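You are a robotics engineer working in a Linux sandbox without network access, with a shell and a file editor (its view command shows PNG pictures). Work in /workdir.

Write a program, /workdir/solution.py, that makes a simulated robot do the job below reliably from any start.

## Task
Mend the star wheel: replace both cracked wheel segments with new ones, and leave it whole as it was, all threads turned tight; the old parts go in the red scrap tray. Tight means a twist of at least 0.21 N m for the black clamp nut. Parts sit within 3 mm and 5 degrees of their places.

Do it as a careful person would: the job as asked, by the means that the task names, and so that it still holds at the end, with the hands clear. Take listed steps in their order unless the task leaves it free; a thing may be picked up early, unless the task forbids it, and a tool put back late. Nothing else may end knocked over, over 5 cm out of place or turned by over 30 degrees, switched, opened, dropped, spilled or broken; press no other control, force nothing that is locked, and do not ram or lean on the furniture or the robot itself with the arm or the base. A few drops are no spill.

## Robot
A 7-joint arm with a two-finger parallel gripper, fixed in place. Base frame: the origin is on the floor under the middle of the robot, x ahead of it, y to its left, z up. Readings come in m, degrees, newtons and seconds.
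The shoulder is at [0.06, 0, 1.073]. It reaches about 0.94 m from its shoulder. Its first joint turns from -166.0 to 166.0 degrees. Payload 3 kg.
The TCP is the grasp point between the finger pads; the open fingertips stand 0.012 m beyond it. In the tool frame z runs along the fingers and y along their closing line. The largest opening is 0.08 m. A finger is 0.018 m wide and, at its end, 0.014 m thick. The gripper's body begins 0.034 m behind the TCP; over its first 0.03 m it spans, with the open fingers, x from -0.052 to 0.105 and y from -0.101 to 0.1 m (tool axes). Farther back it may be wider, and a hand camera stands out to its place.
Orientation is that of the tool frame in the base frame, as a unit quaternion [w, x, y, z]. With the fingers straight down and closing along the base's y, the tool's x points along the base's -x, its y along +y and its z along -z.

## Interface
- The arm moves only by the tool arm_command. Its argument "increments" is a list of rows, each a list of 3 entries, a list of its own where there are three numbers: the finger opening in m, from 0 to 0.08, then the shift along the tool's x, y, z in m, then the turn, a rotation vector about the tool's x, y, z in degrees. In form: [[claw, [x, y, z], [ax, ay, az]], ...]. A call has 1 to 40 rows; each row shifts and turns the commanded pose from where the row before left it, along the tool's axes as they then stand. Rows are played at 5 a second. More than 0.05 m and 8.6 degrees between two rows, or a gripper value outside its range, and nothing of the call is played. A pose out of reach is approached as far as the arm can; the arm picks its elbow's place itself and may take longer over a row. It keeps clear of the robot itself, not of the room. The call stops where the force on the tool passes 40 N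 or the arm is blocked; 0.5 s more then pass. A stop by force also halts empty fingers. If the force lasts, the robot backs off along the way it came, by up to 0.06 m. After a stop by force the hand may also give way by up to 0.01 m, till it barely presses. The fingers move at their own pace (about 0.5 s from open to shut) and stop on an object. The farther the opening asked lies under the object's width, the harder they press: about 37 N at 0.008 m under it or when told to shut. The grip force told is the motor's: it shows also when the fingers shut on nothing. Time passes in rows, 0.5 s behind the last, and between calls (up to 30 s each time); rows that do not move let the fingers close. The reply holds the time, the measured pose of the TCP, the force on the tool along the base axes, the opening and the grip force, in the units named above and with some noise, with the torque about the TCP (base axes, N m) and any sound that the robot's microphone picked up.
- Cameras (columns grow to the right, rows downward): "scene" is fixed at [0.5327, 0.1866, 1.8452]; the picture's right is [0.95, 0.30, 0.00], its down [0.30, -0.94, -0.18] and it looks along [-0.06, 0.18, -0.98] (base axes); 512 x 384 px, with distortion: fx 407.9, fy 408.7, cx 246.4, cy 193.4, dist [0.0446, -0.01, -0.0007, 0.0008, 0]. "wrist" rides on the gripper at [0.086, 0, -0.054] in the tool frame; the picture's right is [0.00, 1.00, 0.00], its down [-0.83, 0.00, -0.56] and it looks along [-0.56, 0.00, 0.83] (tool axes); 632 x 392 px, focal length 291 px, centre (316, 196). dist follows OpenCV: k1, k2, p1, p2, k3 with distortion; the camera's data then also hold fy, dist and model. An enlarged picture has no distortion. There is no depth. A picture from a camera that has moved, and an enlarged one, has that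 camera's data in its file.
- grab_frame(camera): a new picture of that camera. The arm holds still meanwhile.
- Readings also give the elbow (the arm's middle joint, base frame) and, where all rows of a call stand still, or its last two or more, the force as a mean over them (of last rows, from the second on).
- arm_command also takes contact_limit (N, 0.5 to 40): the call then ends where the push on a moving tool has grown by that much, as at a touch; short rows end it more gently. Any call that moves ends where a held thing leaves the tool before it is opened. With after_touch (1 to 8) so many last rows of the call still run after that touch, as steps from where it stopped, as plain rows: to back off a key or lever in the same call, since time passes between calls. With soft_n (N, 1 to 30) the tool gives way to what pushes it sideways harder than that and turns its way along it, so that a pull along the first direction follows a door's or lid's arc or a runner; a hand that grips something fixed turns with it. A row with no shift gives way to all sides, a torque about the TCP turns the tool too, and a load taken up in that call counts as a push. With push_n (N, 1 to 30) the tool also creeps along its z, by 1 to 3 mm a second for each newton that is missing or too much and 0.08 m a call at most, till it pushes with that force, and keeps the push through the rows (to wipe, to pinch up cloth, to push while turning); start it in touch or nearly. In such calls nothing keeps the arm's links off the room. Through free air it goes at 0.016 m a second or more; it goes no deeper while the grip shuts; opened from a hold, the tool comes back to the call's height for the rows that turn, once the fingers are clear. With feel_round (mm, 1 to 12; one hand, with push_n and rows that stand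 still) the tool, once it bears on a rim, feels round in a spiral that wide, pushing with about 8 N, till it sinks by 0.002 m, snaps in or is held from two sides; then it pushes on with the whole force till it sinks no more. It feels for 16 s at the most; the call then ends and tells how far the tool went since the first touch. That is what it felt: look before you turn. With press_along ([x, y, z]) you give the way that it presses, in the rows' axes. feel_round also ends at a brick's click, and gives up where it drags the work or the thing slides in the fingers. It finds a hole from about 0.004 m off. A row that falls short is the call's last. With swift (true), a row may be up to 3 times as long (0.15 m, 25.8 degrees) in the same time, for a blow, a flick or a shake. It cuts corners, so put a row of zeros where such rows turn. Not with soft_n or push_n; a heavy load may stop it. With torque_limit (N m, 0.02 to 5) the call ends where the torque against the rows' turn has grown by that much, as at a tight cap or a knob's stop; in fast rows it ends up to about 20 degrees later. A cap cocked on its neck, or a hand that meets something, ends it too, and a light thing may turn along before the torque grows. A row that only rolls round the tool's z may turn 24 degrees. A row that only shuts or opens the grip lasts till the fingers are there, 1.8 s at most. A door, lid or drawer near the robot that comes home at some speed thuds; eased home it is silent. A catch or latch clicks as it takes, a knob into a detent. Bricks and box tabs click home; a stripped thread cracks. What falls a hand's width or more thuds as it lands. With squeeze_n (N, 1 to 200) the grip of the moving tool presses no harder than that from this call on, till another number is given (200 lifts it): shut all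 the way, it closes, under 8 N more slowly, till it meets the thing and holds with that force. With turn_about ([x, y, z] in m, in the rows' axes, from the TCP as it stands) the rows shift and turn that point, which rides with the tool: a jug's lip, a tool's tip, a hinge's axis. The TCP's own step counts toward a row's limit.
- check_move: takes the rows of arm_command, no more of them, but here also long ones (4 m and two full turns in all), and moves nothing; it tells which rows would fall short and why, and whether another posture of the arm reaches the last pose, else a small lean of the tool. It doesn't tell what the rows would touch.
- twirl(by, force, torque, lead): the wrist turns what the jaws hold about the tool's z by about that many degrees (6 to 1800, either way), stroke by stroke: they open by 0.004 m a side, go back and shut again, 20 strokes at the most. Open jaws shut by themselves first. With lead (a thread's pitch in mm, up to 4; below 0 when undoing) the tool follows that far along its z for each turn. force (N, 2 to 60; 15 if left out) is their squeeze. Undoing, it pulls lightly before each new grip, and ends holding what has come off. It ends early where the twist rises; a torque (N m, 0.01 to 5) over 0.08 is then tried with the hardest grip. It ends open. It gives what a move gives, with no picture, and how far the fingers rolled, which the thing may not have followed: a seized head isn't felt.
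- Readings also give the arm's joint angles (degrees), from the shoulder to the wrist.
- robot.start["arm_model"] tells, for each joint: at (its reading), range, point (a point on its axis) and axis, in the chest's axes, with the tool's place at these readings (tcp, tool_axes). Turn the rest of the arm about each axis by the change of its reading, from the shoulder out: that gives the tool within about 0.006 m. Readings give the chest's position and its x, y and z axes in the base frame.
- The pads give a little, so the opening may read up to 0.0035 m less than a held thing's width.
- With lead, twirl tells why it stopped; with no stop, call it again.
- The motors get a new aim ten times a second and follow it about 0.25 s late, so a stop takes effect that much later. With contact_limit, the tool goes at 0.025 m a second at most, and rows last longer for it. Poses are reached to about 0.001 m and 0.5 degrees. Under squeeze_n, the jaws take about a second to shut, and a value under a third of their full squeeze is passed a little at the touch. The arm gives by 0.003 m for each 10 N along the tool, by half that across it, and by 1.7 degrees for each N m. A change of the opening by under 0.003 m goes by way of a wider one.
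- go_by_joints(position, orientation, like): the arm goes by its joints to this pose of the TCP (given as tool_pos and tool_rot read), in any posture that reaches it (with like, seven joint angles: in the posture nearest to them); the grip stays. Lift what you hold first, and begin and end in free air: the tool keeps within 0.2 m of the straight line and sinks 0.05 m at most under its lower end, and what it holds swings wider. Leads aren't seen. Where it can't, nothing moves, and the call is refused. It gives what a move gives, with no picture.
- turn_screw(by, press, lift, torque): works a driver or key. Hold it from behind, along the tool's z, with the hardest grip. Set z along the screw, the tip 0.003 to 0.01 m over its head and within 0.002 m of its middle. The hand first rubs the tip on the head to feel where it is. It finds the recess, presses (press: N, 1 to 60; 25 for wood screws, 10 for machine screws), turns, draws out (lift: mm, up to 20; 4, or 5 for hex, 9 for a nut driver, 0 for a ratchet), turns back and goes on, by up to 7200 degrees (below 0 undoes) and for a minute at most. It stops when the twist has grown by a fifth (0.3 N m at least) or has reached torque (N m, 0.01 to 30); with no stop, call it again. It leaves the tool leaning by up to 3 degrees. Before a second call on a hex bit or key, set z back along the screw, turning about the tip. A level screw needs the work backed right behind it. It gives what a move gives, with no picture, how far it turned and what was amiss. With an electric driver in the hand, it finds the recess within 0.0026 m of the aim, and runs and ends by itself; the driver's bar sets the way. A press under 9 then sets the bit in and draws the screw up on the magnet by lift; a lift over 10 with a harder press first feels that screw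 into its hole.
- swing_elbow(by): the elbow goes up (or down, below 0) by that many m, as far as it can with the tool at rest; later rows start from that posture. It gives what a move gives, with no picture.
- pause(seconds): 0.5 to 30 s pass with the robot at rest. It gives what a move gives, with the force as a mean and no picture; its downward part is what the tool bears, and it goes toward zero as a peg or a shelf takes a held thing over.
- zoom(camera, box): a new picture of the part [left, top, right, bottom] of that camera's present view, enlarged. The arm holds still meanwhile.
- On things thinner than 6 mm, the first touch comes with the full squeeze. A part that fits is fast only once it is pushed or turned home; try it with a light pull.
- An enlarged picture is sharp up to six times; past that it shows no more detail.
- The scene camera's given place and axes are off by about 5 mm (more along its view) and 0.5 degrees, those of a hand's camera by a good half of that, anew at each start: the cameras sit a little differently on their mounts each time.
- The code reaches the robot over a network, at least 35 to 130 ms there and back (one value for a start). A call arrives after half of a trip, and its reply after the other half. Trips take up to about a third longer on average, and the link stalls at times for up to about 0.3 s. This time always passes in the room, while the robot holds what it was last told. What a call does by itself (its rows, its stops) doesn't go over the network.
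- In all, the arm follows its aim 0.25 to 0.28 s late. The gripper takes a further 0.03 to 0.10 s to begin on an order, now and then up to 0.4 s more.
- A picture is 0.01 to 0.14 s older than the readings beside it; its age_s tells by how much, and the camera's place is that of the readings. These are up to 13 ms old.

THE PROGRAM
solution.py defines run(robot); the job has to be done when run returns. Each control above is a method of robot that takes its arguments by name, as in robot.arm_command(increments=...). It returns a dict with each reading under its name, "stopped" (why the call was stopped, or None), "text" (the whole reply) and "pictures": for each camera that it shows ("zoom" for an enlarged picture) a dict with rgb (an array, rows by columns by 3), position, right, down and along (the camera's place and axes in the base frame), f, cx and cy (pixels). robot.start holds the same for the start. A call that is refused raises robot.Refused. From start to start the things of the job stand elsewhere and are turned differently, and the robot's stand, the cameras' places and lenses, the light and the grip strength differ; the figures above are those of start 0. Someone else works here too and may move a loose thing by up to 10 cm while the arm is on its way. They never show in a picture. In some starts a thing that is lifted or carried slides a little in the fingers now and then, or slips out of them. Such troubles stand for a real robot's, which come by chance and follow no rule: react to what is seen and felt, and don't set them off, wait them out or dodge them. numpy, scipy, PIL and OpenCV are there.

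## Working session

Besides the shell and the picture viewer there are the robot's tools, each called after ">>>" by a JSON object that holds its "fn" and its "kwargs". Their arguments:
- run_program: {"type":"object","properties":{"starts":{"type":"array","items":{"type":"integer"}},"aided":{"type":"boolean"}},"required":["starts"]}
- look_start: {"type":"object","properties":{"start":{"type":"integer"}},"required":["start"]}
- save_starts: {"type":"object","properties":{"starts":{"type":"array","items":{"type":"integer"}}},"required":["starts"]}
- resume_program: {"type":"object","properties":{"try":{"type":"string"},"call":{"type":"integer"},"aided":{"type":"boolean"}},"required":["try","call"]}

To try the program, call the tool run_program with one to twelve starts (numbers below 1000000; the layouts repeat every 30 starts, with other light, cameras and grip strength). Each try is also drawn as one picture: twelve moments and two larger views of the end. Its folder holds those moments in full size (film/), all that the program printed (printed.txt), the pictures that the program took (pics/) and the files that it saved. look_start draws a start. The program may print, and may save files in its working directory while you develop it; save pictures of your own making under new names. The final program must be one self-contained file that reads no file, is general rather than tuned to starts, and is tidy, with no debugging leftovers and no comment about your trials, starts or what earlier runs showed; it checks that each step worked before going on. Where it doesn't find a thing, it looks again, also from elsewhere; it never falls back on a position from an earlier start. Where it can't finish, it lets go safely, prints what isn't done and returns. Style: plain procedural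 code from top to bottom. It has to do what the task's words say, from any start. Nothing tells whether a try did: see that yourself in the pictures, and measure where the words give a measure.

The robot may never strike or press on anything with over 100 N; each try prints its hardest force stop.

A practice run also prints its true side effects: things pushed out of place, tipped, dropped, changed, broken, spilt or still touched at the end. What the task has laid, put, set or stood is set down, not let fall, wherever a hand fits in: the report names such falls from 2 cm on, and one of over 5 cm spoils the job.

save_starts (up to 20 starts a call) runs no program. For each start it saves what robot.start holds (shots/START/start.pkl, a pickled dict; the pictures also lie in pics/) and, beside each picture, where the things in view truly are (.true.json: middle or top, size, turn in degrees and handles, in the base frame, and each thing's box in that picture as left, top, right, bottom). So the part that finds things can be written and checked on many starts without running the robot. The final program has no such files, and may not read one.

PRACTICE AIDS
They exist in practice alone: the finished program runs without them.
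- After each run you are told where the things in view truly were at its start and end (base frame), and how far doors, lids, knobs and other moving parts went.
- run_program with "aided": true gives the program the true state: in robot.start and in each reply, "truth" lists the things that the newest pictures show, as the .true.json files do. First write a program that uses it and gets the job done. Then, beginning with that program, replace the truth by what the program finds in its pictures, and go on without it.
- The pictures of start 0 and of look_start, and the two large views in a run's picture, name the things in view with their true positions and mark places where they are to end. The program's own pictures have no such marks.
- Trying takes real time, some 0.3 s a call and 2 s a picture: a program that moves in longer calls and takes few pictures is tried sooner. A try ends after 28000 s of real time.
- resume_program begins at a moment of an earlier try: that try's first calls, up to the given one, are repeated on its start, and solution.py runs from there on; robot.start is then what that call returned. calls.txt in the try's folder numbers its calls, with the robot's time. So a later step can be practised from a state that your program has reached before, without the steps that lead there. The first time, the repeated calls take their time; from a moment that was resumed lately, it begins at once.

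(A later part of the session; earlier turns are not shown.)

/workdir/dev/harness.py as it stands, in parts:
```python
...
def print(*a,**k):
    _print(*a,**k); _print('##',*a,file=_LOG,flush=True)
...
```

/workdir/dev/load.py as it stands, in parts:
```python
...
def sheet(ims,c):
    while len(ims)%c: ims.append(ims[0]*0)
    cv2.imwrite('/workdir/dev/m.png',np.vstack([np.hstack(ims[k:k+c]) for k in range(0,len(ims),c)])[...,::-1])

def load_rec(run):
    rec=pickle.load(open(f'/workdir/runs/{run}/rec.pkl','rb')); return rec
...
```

```bash
cd /workdir && cat dev/harness.py dev/load.py dev/t13.py dev/loc.py; ls runs | tail -12; ls runs/024_start11
```

```text
# ======== development harness ========
import pickle as _pk, time as _time, os as _os, traceback as _tb
_LOG=open('log.txt','w'); _REC=[]; _print=print
_KEYS=('clock','tool_pos','tool_rot','contact_force','ft_torque','width','grip_force','joint angles','elbow','chest position','chest axes')
def print(*a,**k):
    _print(*a,**k); _print('##',*a,file=_LOG,flush=True)
def dbg(*a):
    _print('#',*a,file=_LOG,flush=True)
np.set_printoptions(precision=4,suppress=True,linewidth=200)
class _Robot:
    def __init__(s,robot,replay):
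        s.r=robot; s.Refused=robot.Refused; s.replay=replay; s.start=replay[0][2] if replay else robot.start; _REC.append(('start',{},s.start))
    def __getattr__(s,name):
        def call(**kw):
            n=len(_REC)
            if n<len(s.replay):
                assert s.replay[n][0]==name,(n,name,s.replay[n][0]); r=s.replay[n][2]
            else: r=getattr(s.r,name)(**kw)
            r=dict(r); r['pictures']=dict(r.get('pictures') or {}); _REC.append((name,kw,r))
            who='/'.join(f.name for f in _tb.extract_stack()[:-1] if f.name not in ('<module>','run','_run','play','call','_run_code','_run_module_as_main','run_path','_run_module_code'))
            opt={k:v for k,v in kw.items() if k!='increments'}
            if 'tool_pos' in r:
                extra=[l[:110] for l in r['text'].split('\n') if not l.split(':')[0] in _KEYS and not l.startswith('joints allow') and not l.startswith('mean force')]
                _print(n,who,len(kw.get('increments',[])),opt or '','t',r['clock'],r['tool_pos'],'F',r['contact_force'],'T',r['ft_torque'][2],'w',r['width'],round(r['grip_force']),extra or '',file=_LOG,flush=True)
            else: _print(n,who,name,opt,r['text'][:80].replace('\n',' ') if name=='check_move' else '',file=_LOG,flush=True)
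            return r
        return call
_run=run
def run(robot):
    replay=_pk.load(open(_REPLAY[0],'rb'))[:_REPLAY[1]+1] if _REPLAY else []
    try: _run(_Robot(robot,replay))
    finally: _pk.dump(_REC,open('rec.pkl','wb'))
import sys,pickle,json,time,glob
import numpy as np
exec(''.join(open(f).read() for f in sorted(glob.glob('/workdir/src/[a-z]_*.py'))))
np.set_printoptions(precision=3,suppress=True,linewidth=200)
def dbg(*a): print('#',*a,end=' ')
def yawof(T): return np.degrees(np.arctan2(T[1,0],T[0,0]))
def load_survey(s,run='016'):
    d=pickle.load(open(f'/workdir/runs/{run}_start{s}/survey.pkl','rb')); rec=pickle.load(open(f'/workdir/runs/{run}_start{s}/rec.pkl','rb'))
    world.wheel=d['W']; arm.mount=d['mount']; world.things=[]; arm.held=None
    add_thing('stand',world.wheel,place='fixed')
    for a in SLOT_ANGLES: add_thing('segment',slot_pose(a),place='wheel')
    add_thing('plate',plate_seat(),place='wheel')
    for a in STUD_ANGLES: add_thing('nut',nut_seat(a),place='wheel')
    tr={}
    for _,_,r in rec:
        for t in r.get('truth',[]):
            if 'centre' in t: tr[t['name'],tuple(t['centre'])]=t
    return [SimpleNamespace(**v) for v in d['cal']],{k:SimpleNamespace(**v) for k,v in d['sweep']},list(tr.values())
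def V(run,tag):
    out=[]
    for t,v in pickle.load(open(f'/workdir/runs/{run}/views.pkl','rb')):
        if t==tag:
            arm.reading=v; k=list(v['pictures'])[0]; out.append(make_view(v['pictures'][k],True))
    return out
def overlay(view,kind,pose,things=(),S=3,span=6,size=(640,480),box=None):
    tc=inv(eye(view))@pose; free=uncovered(view,things)
    P,m,n,c=find_edges(kind,view,tc,free,span)
    im=(view.rgb/255)**0.7*255*(0.75+0.25*free[...,None]); im=cv2.resize(im,None,fx=S,fy=S,interpolation=cv2.INTER_CUBIC).clip(0,255).astype(np.uint8)
    q=(pixels(view,apply(tc,P))+0.5)*S
    for a,b in zip(q,(m+0.5)*S):
        cv2.circle(im,tuple(a.astype(int).tolist()),1,(255,255,0),-1); cv2.circle(im,tuple(b.astype(int).tolist()),1,(255,0,255),-1)
    if box is None:
        q=(project(view,body_points(kind,pose)))*S; lo=np.maximum(q.min(0)-30,0).astype(int); hi=(q.max(0)+30).astype(int)
    else: lo,hi=np.array(box[:2])*S,np.array(box[2:])*S
    im=im[lo[1]:hi[1],lo[0]:hi[0]]; k=min(size[0]/im.shape[1],size[1]/im.shape[0]); im=cv2.resize(im,None,fx=k,fy=k,interpolation=cv2.INTER_AREA)
    out=np.zeros((size[1],size[0],3),np.uint8); out[:im.shape[0],:im.shape[1]]=im[:size[1],:size[0]]; return out
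def sheet(ims,c):
    while len(ims)%c: ims.append(ims[0]*0)
    cv2.imwrite('/workdir/dev/m.png',np.vstack([np.hstack(ims[k:k+c]) for k in range(0,len(ims),c)])[...,::-1])

def load_rec(run):
    rec=pickle.load(open(f'/workdir/runs/{run}/rec.pkl','rb')); return rec
def view_at(rec,n,mount=None):
    k=n
    while 'tool_pos' not in rec[k][2]: k-=1
    arm.reading=rec[k][2]; p=rec[n][2]['pictures']; c=list(p)[0]
    return make_view(p[c],c=='wrist')
class Replay:
    class Refused(Exception): pass
    class Done(BaseException): pass
    def __init__(s,rec,upto): s.rec=rec; s.n=0; s.upto=upto; s.start=rec[0][2]
    def __getattr__(s,name):
        def call(**kw):
            s.n+=1
            if s.n>s.upto: raise Replay.Done()
            assert s.rec[s.n][0]==name,(s.n,name,s.rec[s.n][0]); return s.rec[s.n][2]
        return call
def replay(run_,upto):
    rec=load_rec(run_)
    try: run(Replay(rec,upto))
    except Replay.Done: pass
    return rec
def truth_at(rec,n):
    return [(t['name'],t.get('centre') or t.get('top'),t.get('yaw_deg',t.get('turn')),t.get('size')) for t in rec[n][2].get('truth',[])]

def true_pose(t):
    n=t['name']; c=t['centre']; y=t['yaw']
    if 'segment' in n: return shift(c[0],c[1],c[2]-0.008)@turn('z',y+90)@shift(-0.085)
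    if 'plate' in n: return shift(c[0],c[1],c[2]-0.028)@turn('z',y+90)
    if 'nut' in n: return shift(c[0],c[1],c[2]-0.01)@turn('z',y+90)
    if 'tray' in n: return shift(c[0],c[1],0.74)@turn('z',y+90)
    if 'leaflet' in n: return shift(c[0],c[1],0.74)@turn('z',y+90)@shift(-0.0965)
def layout(s,stripped=True):
    tr={}
    for f in glob.glob(f'/workdir/shots/{s}/pics/*.true.json'):
        d=json.load(open(f)); d=d if isinstance(d,list) else d.get('things',d)
        for t in d:
            if 'centre' in t: tr[t['name'],tuple(t['centre'])]=t
    tr=list(tr.values()); P=true_pose([t for t in tr if 'plate' in t['name']][0])
    world.wheel=raised(P,-0.016); world.things=[]; arm.held=None
    add_thing('stand',world.wheel,'fixed')
    segs={a:add_thing('segment',slot_pose(a),'wheel') for a in ((0,270) if stripped else SLOT_ANGLES)}
    world.tray=add_thing('tray',world.wheel@shift(0,-0.3,BENCH))
    try: LF=json.load(open('/workdir/dev/leaflets.json'))
    except FileNotFoundError: LF={}
    if str(s) in LF: add_thing('leaflet',true_pose(LF[str(s)]))
    return [add_thing('segment',true_pose(t),name='new segment') for t in tr if t['name'].startswith('blue') and t['centre'][2]<0.76]
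exec(open('/workdir/dev/load.py').read())
def dbg(*a): pass
def unscrew(*a): raise Replay.Done()
def test(r,kind,calls,spot,off):
    rec=replay(r,41)
    world.things=[t for t in world.things if t.kind not in off]
    part=add_thing(kind,laid_flat(kind,shift(*spot)@inv(MIDDLES[kind]),0.74))
    views=[view_at(rec,n) for n in calls]
    t=time.time(); p=search_pose(part,views,np.array(spot)); 
    print(r,middle(kind,p),np.degrees(np.arccos(p[2,2])),silhouette_marks(kind,views,np.array([p]),0.0015),time.time()-t)
    print([t for t in rec[calls[-1]][2]['truth'] if t.get('tilt')])
    sheet([overlay(v,kind,p,size=(400,300)) for v in views],3)
test('018_start7','plate',[156,158,160,162,164],[0.50,0.44,0.8],('nut','plate'))
# loc.py RUN... : each locate against the truth
import sys,re,pickle,numpy as np
for run in sys.argv[1:]:
    rec=pickle.load(open(f'/workdir/runs/{run}/rec.pkl','rb')); n=0; print('==',run)
    for l in open(f'/workdir/runs/{run}/log.txt'):
        m=re.match(r'(\d+) ',l)
        if m: n=int(m[1])
        if l.startswith('## DROP') or 'in the way' in l or 'Stopped' in l: print(n,l.strip()[:110])
        if l.startswith('# locate'):
            a=[np.array(x.split(),float) for x in re.findall(r'\[(.*?)\]',l)]; marks,mid,ax=a
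            kind=[k for k in('nut','plate','segment') if k in l][0]
            T=[t for k in range(max(0,n-9),n+1) for t in rec[k][2].get('truth',[]) if kind in t['name'] and 'centre' in t]
            c=mid+ax*{'nut':0.01,'plate':0.028,'segment':0.008}[kind]
            t=min(T[::-1],key=lambda t:np.linalg.norm(t['centre']-c)) if T else None
            print(n,kind,l.split('[')[0].split()[-1],'views',np.round(marks,2),'tilt',round(np.degrees(np.arccos(min(1,ax[2])))),'| true',t and (t['centre'],t.get('tilt',0),'err',np.round((c-t['centre'])*1000).tolist()))
022_start16
022_start4
023_start13
023_start15
023_start16
023_start18
023_start20
023_start4
024_start11
024_start21
024_start23
024_start9
calls.txt
film
film.png
log.txt
pics
printed.txt
rec.pkl
solution.py
```

```bash
cd /workdir && cat dev/lg.py dev/tr.py; grep -n "locate\|DROP\|slipped\|Looking\|Stopped" runs/024_start11/log.txt | cut -c1-200 | tail -30
```

```text
import sys,re
# lg.py RUN FROM TO : compact log
L=open(f'/workdir/runs/{sys.argv[1]}/log.txt').read().split('\n'); a,b=int(sys.argv[2]),int(sys.argv[3]); n=0
for l in L:
    m=re.match(r'(\d+) ',l)
    if m: n=int(m[1])
    if a<=n<=b:
        l=re.sub(r'^(\d+) \S*?mend/',r'\1 ',l).replace("'contact_limit'",'cl').replace("'torque_limit'",'tl').replace("{'camera': 'wrist'}",'').replace(', ',',')
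        l=re.sub(r"\{'squeeze_n': \d+\}|'squeeze_n': \d+,",'',l).replace('the force on the tool changed by as much as was asked; the commanded pose now lies on the r','touch'); l=re.sub(r'^(\d+) (\S+)',lambda m:m[1]+' '+'/'.join(m[2].split('/')[-3:]),l)
        print(l[:int(sys.argv[4]) if len(sys.argv)>4 else 200])
import pickle,sys
rec=pickle.load(open(f'/workdir/runs/{sys.argv[1]}/rec.pkl','rb')); last={}
for n,(name,kw,r) in enumerate(rec):
    if int(sys.argv[3])<=n<=int(sys.argv[4]):
        l=[(t['centre'],t['yaw'],t['tilt']) for t in r.get('truth',[]) if sys.argv[2] in t['name'] and 'centre' in t]
        if l and l!=last: print(n,name,r.get('tool_pos'),l); last=l
1254:853 mend/bring/pick_up/find_again/<genexpr>/locate/look_round/look_from/travel 12 {'squeeze_n': 25} t 1768.9 [0.6709, 0.1069, 0.9604] F [-0.5, -0.3, 0.5] T -0.01 w 0.039 0 
1255:854 mend/bring/pick_up/find_again/<genexpr>/locate/look_round/look_from/look grab_frame {'camera': 'wrist'} 
1256:855 mend/bring/pick_up/find_again/<genexpr>/locate/look_round/look_from/travel 12 {'squeeze_n': 25} t 1772.0 [0.6833, 0.1362, 0.9596] F [-0.9, -0.6, -0.8] T -0.03 w 0.039 0 
1257:856 mend/bring/pick_up/find_again/<genexpr>/locate/look_round/look_from/look grab_frame {'camera': 'wrist'} 
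1266:# locate plate 5 [0.4477] [0.6379 0.1191 0.8009] [-0.8404 -0.0407  0.5404]
1281:## Looking for the plate.
1282:870 mend/bring/pick_up/find_again/<genexpr>/locate/look_round/look_from/travel 18 {'squeeze_n': 25} t 1807.3 [0.6297, 0.1482, 0.9603] F [-0.2, -0.9, 0.5] T -0.02 w 0.041 0 
1283:871 mend/bring/pick_up/find_again/<genexpr>/locate/look_round/look_from/look grab_frame {'camera': 'wrist'} 
1284:872 mend/bring/pick_up/find_again/<genexpr>/locate/look_round/look_from/travel 12 {'squeeze_n': 25} t 1810.4 [0.6093, 0.124, 0.9598] F [0.9, -0.5, -0.7] T -0.03 w 0.041 0 
1285:873 mend/bring/pick_up/find_again/<genexpr>/locate/look_round/look_from/look grab_frame {'camera': 'wrist'} 
1286:874 mend/bring/pick_up/find_again/<genexpr>/locate/look_round/look_from/travel 12 {'squeeze_n': 25} t 1813.5 [0.6217, 0.0945, 0.9603] F [0.4, -0.1, -1.8] T 0.01 w 0.041 0 
1287:875 mend/bring/pick_up/find_again/<genexpr>/locate/look_round/look_from/look grab_frame {'camera': 'wrist'} 
1288:876 mend/bring/pick_up/find_again/<genexpr>/locate/look_round/look_from/travel 12 {'squeeze_n': 25} t 1816.6 [0.6547, 0.0947, 0.9598] F [-0.4, 0.7, 0.2] T -0.03 w 0.041 0 
1289:877 mend/bring/pick_up/find_again/<genexpr>/locate/look_round/look_from/look grab_frame {'camera': 'wrist'} 
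1290:878 mend/bring/pick_up/find_again/<genexpr>/locate/look_round/look_from/travel 12 {'squeeze_n': 25} t 1819.8 [0.6689, 0.123, 0.9592] F [-0.6, 1.0, -0.4] T 0.01 w 0.041 0 
1291:879 mend/bring/pick_up/find_again/<genexpr>/locate/look_round/look_from/look grab_frame {'camera': 'wrist'} 
1300:# locate plate 5 [0.4418] [0.6497 0.12   0.7955] [-0.7205  0.0039  0.6935]
1313:## Looking for the plate.
1314:891 mend/bring/pick_up/find_again/<genexpr>/locate/look_round/look_from/travel 12 {'squeeze_n': 25} t 1852.1 [0.6415, 0.1475, 0.9595] F [0.0, 0.8, 0.2] T -0.01 w 0.0402 0 
1315:892 mend/bring/pick_up/find_again/<genexpr>/locate/look_round/look_from/look grab_frame {'camera': 'wrist'} 
1316:893 mend/bring/pick_up/find_again/<genexpr>/locate/look_round/look_from/travel 12 {'squeeze_n': 25} t 1855.2 [0.6212, 0.1232, 0.9595] F [1.0, 0.0, 0.5] T -0.04 w 0.0402 0 
1317:894 mend/bring/pick_up/find_again/<genexpr>/locate/look_round/look_from/look grab_frame {'camera': 'wrist'} 
1318:895 mend/bring/pick_up/find_again/<genexpr>/locate/look_round/look_from/travel 12 {'squeeze_n': 25} t 1858.3 [0.6334, 0.0945, 0.9595] F [-0.2, -0.8, 0.3] T -0.01 w 0.0402 0 
1319:896 mend/bring/pick_up/find_again/<genexpr>/locate/look_round/look_from/look grab_frame {'camera': 'wrist'} 
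1320:897 mend/bring/pick_up/find_again/<genexpr>/locate/look_round/look_from/travel 12 {'squeeze_n': 25} t 1861.4 [0.6654, 0.0939, 0.9596] F [0.3, -0.4, -0.8] T 0.03 w 0.0402 0 
1321:898 mend/bring/pick_up/find_again/<genexpr>/locate/look_round/look_from/look grab_frame {'camera': 'wrist'} 
1322:899 mend/bring/pick_up/find_again/<genexpr>/locate/look_round/look_from/travel 12 {'squeeze_n': 25} t 1864.6 [0.6795, 0.1222, 0.9588] F [-0.7, -0.9, -0.1] T 0.0 w 0.0402 0 
1323:900 mend/bring/pick_up/find_again/<genexpr>/locate/look_round/look_from/look grab_frame {'camera': 'wrist'} 
1332:# locate plate 5 [0.4185] [0.6515 0.1191 0.7999] [-0.7098  0.0039  0.7044]
1333:## Stopped because the plate could not be gripped. Not done: fit the new segments and the plate; put the nuts back and tighten them; check the result.
```

```bash
cd /workdir && python3 dev/loc.py 024_start11 | head -20; grep -n "^[0-9]* .*locate/look_round/look_from/look" runs/024_start11/log.txt | awk '{print $1}' | cut -d: -f2 | tr '\n' ' '
```

```text
== 024_start11
77 ## DROP nut [ 0.522 -0.291  0.855]
90 nut 5 views [0.99] tilt 27 | true ([0.524, -0.278, 0.754], 0, 'err', [0.0, -2.0, 2.0])
117 nut 5 views [0.98 1.  ] tilt 15 | true ([0.507, -0.464, 0.75], 0, 'err', [-0.0, -1.0, -0.0])
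190 ## DROP nut [ 0.5   -0.048  0.918]
203 nut 5 views [0.91] tilt 19 | true ([0.496, -0.034, 0.857], 1, 'err', [0.0, 0.0, -1.0])
232 nut 5 views [0.97 0.98] tilt 10 | true ([0.595, -0.466, 0.75], 0, 'err', [-0.0, -0.0, 1.0])
305 ## DROP nut [ 0.455 -0.266  0.862]
318 nut 5 views [0.98] tilt 12 | true ([0.454, -0.256, 0.754], 0, 'err', [0.0, 1.0, 0.0])
336 nut 5 views [0.97] tilt 25 | true ([0.454, -0.256, 0.754], 0, 'err', [0.0, -1.0, 1.0])
362 nut 5 views [0.98 1.  ] tilt 12 | true ([0.506, -0.466, 0.75], 0, 'err', [-1.0, 1.0, 1.0])
425 ## DROP cracked segment [ 0.444 -0.087  0.852]
438 segment 5 views [0.72] tilt 0 | true ([0.437, -0.07, 0.826], 0, 'err', [-4.0, -1.0, -0.0])
467 segment 5 views [0.77 0.81] tilt 1 | true ([0.411, 0.241, 0.748], 0, 'err', [4.0, 0.0, 0.0])
495 ## DROP new segment [0.668 0.189 0.858]
508 segment 5 views [0.87] tilt 5 | true ([0.672, 0.201, 0.755], 5, 'err', [-3.0, -2.0, -0.0])
532 segment 5 views [0.84 0.82] tilt 1 | true ([0.418, 0.241, 0.748], 0, 'err', [-3.0, 0.0, -1.0])
607 ## DROP plate [0.565 0.16  0.888]
620 plate 5 views [0.4] tilt 63 | true ([0.58, 0.192, 0.768], 0, 'err', [24.0, -81.0, 50.0])
642 plate 5 views [0.41] tilt 54 | true ([0.58, 0.192, 0.768], 0, 'err', [45.0, -18.0, 55.0])
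82 84 86 88 90 109 111 113 115 117 195 197 199 201 203 224 226 228 230 232 310 312 314 316 318 328 330 332 334 336 354 356 358 360 362 430 432 434 436 438 459 461 463 465 467 500 502 504 506 508 524 526 528 530 532 612 614 616 618 620 634 636 638 640 642 652 654 656 658 660 670 672 674 676 678 693 695 697 699 701 711 713 715 717 719 729 731 733 735 737 753 755 757 759 761 771 773 775 777 779 790 792 794 796 798 808 810 812 814 816 826 828 830 832 834 848 850 852 854 856 871 873 875 877 879 892 894 896 898 900 
```

```bash
cd /workdir && cat > dev/t15.py <<'E'
exec(open('/workdir/dev/load.py').read())
rec=load_rec('024_start11')
sheet([cv2.resize(np.asarray(rec[n][2]['pictures']['wrist']['rgb'],np.uint8),(474,294)) for n in (612,614,616,618,620)],3)
print([t for t in rec[620][2]['truth']])
E
python3 dev/t15.py | cut -c1-1500
```

```text
[{'name': 'blue wheel segment', 'centre': [0.59, 0.0, 0.81], 'size': [0.183, 0.086, 0.016], 'yaw': -90.0, 'tilt': 0, 'foot_top_z': [0.802, 0.818]}, {'name': 'blue wheel segment', 'centre': [0.42, 0.0, 0.81], 'size': [0.183, 0.086, 0.016], 'yaw': 90.0, 'tilt': 0, 'foot_top_z': [0.802, 0.818]}, {'name': 'blue wheel segment', 'centre': [0.533, 0.184, 0.756], 'size': [0.183, 0.086, 0.016], 'yaw': -56.0, 'tilt': 180, 'foot_top_z': [0.748, 0.764]}, {'name': 'blue wheel segment', 'centre': [0.505, -0.085, 0.81], 'size': [0.183, 0.086, 0.016], 'yaw': -180.0, 'tilt': 0, 'foot_top_z': [0.802, 0.818]}, {'name': 'round clamp plate', 'centre': [0.58, 0.192, 0.768], 'size': [0.155, 0.155, 0.056], 'yaw': -47.0, 'tilt': 0, 'foot_top_z': [0.74, 0.796]}, {'name': 'black clamp nut', 'centre': [0.506, -0.466, 0.75], 'size': [0.03, 0.03, 0.02], 'yaw': 175.0, 'tilt': 0, 'foot_top_z': [0.74, 0.76]}, {'name': 'black clamp nut', 'centre': [0.582, -0.465, 0.75],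 'size': [0.03, 0.03, 0.02], 'yaw': -97.0, 'tilt': 0, 'foot_top_z': [0.74, 0.76]}, {'name': 'black clamp nut', 'centre': [0.429, -0.464, 0.75], 'size': [0.03, 0.03, 0.02], 'yaw': -166.0, 'tilt': 0, 'foot_top_z': [0.74, 0.76]}, {'name': 'cracked wheel segment', 'centre': [0.503, -0.251, 0.752], 'size': [0.183, 0.086, 0.016], 'yaw': 0.0, 'tilt': 0, 'foot_top_z': [0.744, 0.76]}, {'name': 'cracked wheel segment', 'centre': [0.502, -0.356, 0.752], 'size': [0.183, 0.086, 0.016], 'yaw': 178.0, 'tilt': 0, 'foot_top_z': [0.744, 0.76]}, {'name': 'leaflet
```

View /workdir/dev/m.png

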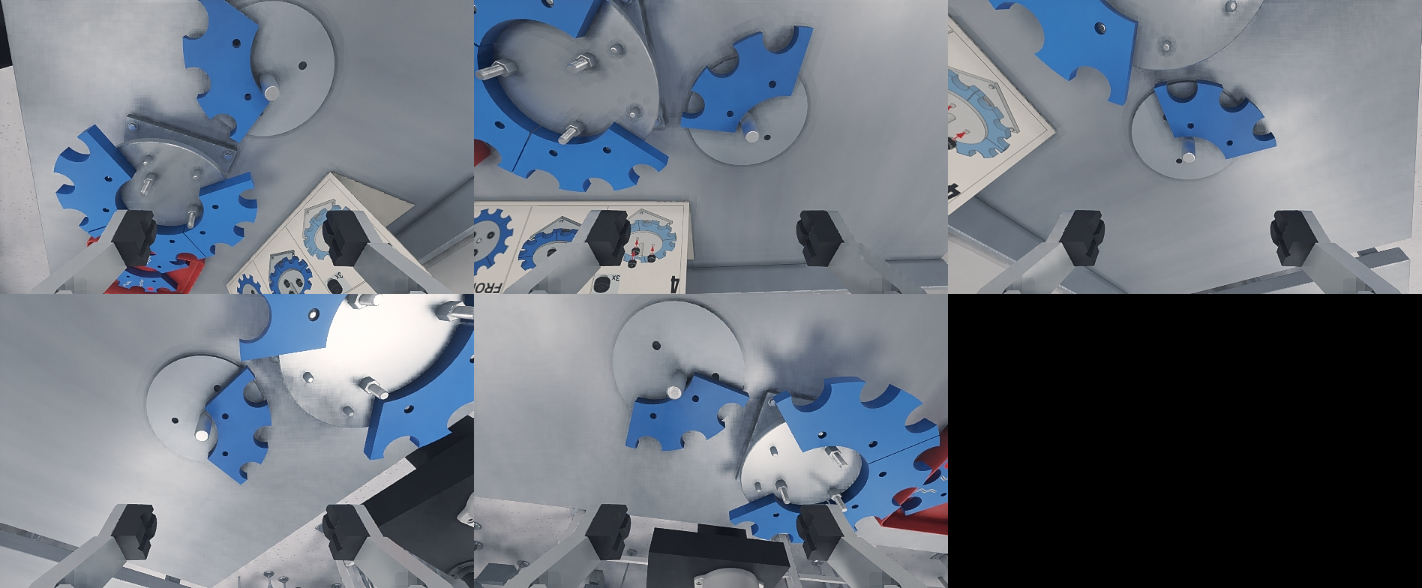

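```bash
cd /workdir && python3 dev/loc.py 024_start21 024_start9 024_start23 | cut -c1-170; cat dev/t14.py
```

```text
== 024_start21
198 ## DROP nut [0.576 0.23  0.891]
211 nut 5 views [0.89] tilt 50 | true ([0.558, 0.103, 0.753], 42, 'err', [-0.0, -0.0, -0.0])
211 ## Stopped because the hand can't get at the nut. Not done: take off the nuts and the plate; put the cracked s
== 024_start9
79 ## DROP nut [0.564 0.322 0.89 ]
92 nut 5 views [0.99] tilt 7 | true ([0.556, 0.335, 0.836], 0, 'err', [-0.0, 0.0, 0.0])
119 nut 5 views [1. 1.] tilt 15 | true ([0.752, -0.046, 0.75], 0, 'err', [1.0, -0.0, 0.0])
191 ## DROP nut [0.458 0.359 0.898]
204 nut 5 views [0.99] tilt 11 | true ([0.456, 0.368, 0.841], 0, 'err', [0.0, 1.0, 1.0])
229 nut 5 views [0.99] tilt 7 | true ([0.456, 0.368, 0.841], 0, 'err', [0.0, 0.0, 1.0])
252 nut 5 views [0.99] tilt 6 | true ([0.456, 0.368, 0.841], 0, 'err', [0.0, 0.0, 1.0])
284 nut 5 views [0.99] tilt 4 | true ([0.456, 0.368, 0.841], 0, 'err', [0.0, 1.0, 0.0])
310 nut 5 views [0.99] tilt 5 | true ([0.456, 0.368, 0.841], 0, 'err', [0.0, 1.0, 1.0])
334 nut 5 views [0.99] tilt 16 | true ([0.456, 0.368, 0.841], 0, 'err', [0.0, 1.0, 1.0])
355 nut 5 views [0.99] tilt 9 | true ([0.456, 0.368, 0.841], 0, 'err', [1.0, 1.0, 0.0])
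379 nut 5 views [0.99] tilt 21 | true ([0.456, 0.368, 0.841], 0, 'err', [1.0, 0.0, 1.0])
402 nut 5 views [0.99] tilt 9 | true ([0.456, 0.368, 0.841], 0, 'err', [0.0, 0.0, 0.0])
423 nut 5 views [0.98] tilt 8 | true ([0.456, 0.368, 0.841], 0, 'err', [0.0, 0.0, 0.0])
449 nut 5 views [0.98] tilt 6 | true ([0.456, 0.368, 0.841], 0, 'err', [0.0, 0.0, 0.0])
457 ## Stopped because the nut could not be brought to its place. Not done: take off the nuts and the plate; put t
== 024_start23
79 ## DROP nut [0.424 0.423 0.896]
92 nut 5 views [0.99] tilt 1 | true ([0.423, 0.424, 0.841], 0, 'err', [1.0, -0.0, 1.0])
122 nut 5 views [0.99] tilt 1 | true ([0.423, 0.424, 0.841], 0, 'err', [1.0, -0.0, 1.0])
148 nut 5 views [0.99] tilt 5 | true ([0.423, 0.424, 0.841], 0, 'err', [1.0, -0.0, 0.0])
171 nut 5 views [0.99] tilt 10 | true ([0.423, 0.424, 0.841], 0, 'err', [1.0, 0.0, 1.0])
197 nut 5 views [0.99] tilt 15 | true ([0.423, 0.424, 0.841], 0, 'err', [1.0, -1.0, 1.0])
218 nut 5 views [0.99] tilt 9 | true ([0.423, 0.424, 0.842], 0, 'err', [1.0, -0.0, 0.0])
244 nut 5 views [0.99] tilt 4 | true ([0.423, 0.424, 0.842], 0, 'err', [0.0, -0.0, 0.0])
267 nut 5 views [0.99] tilt 2 | true ([0.423, 0.424, 0.842], 0, 'err', [1.0, -1.0, -0.0])
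296 nut 5 views [0.99] tilt 11 | true ([0.423, 0.424, 0.842], 0, 'err', [1.0, -1.0, 0.0])
325 nut 5 views [0.99] tilt 9 | true ([0.423, 0.424, 0.842], 0, 'err', [1.0, -0.0, 0.0])
349 nut 5 views [0.99] tilt 7 | true ([0.423, 0.424, 0.842], 0, 'err', [1.0, -0.0, 0.0])
370 nut 5 views [0.99] tilt 6 | true ([0.423, 0.424, 0.842], 0, 'err', [1.0, -0.0, 0.0])
384 ## Stopped because the nut could not be brought to its place. Not done: take off the nuts and the plate; put t
exec(open('/workdir/dev/load.py').read())
def dbg(*a): pass
def unscrew(*a): raise Replay.Done()
rec=replay('023_start4',41); print([t.name for t in world.things])
# offline planning checks: nut in odd poses
world.things=[t for t in world.things if t.kind!='nut']
nut=add_thing('nut',shift())
for tag,rot in (('side',turn('y',90)),('side2',turn('z',100)@turn('y',90)),('down',turn('y',180)),('tilt',turn('x',30))):
    p=world.wheel@shift(-0.1,-0.5,0)@rot; nut.pose=raised(p,bench_height()-lowest('nut',p)); nut.place='askew'
    t=time.time(); g,aside=choose_grasp(nut,[g for g in GRASPS['nut'] if g.plain],[]); take_hold(nut,g)
    h=nut.pose@g.pose
    pose=next(p for p in parking_poses(nut) if is_parking_place(nut,p,[g for g in GRASPS['nut'] if g.plain]))
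    r=release_pose(nut,pose)
    print(tag,'lean',np.degrees(np.arctan2(h[2,0],-h[2,2])).round(),'release tilt',np.degrees(np.arccos(r[2,2])).round(),'tcp',(r@g.pose)[2,3]-bench_height(),time.time()-t); arm.held=None
for s in (9,2,13,17,22):
    sp=layout(s); 
    for q in sp:
        t=time.time(); c=choose_grasp(q,GRASPS['segment'][:2],[]); print(s,None if c is None else (c[0].rank,c[1][:2,3]),round(time.time()-t,1),end='; ')
        if c is None:
            def bring(b,f): print('blocker at',middle(b.kind,b.pose))
            make_way(q,GRASPS['segment'][:2])
```

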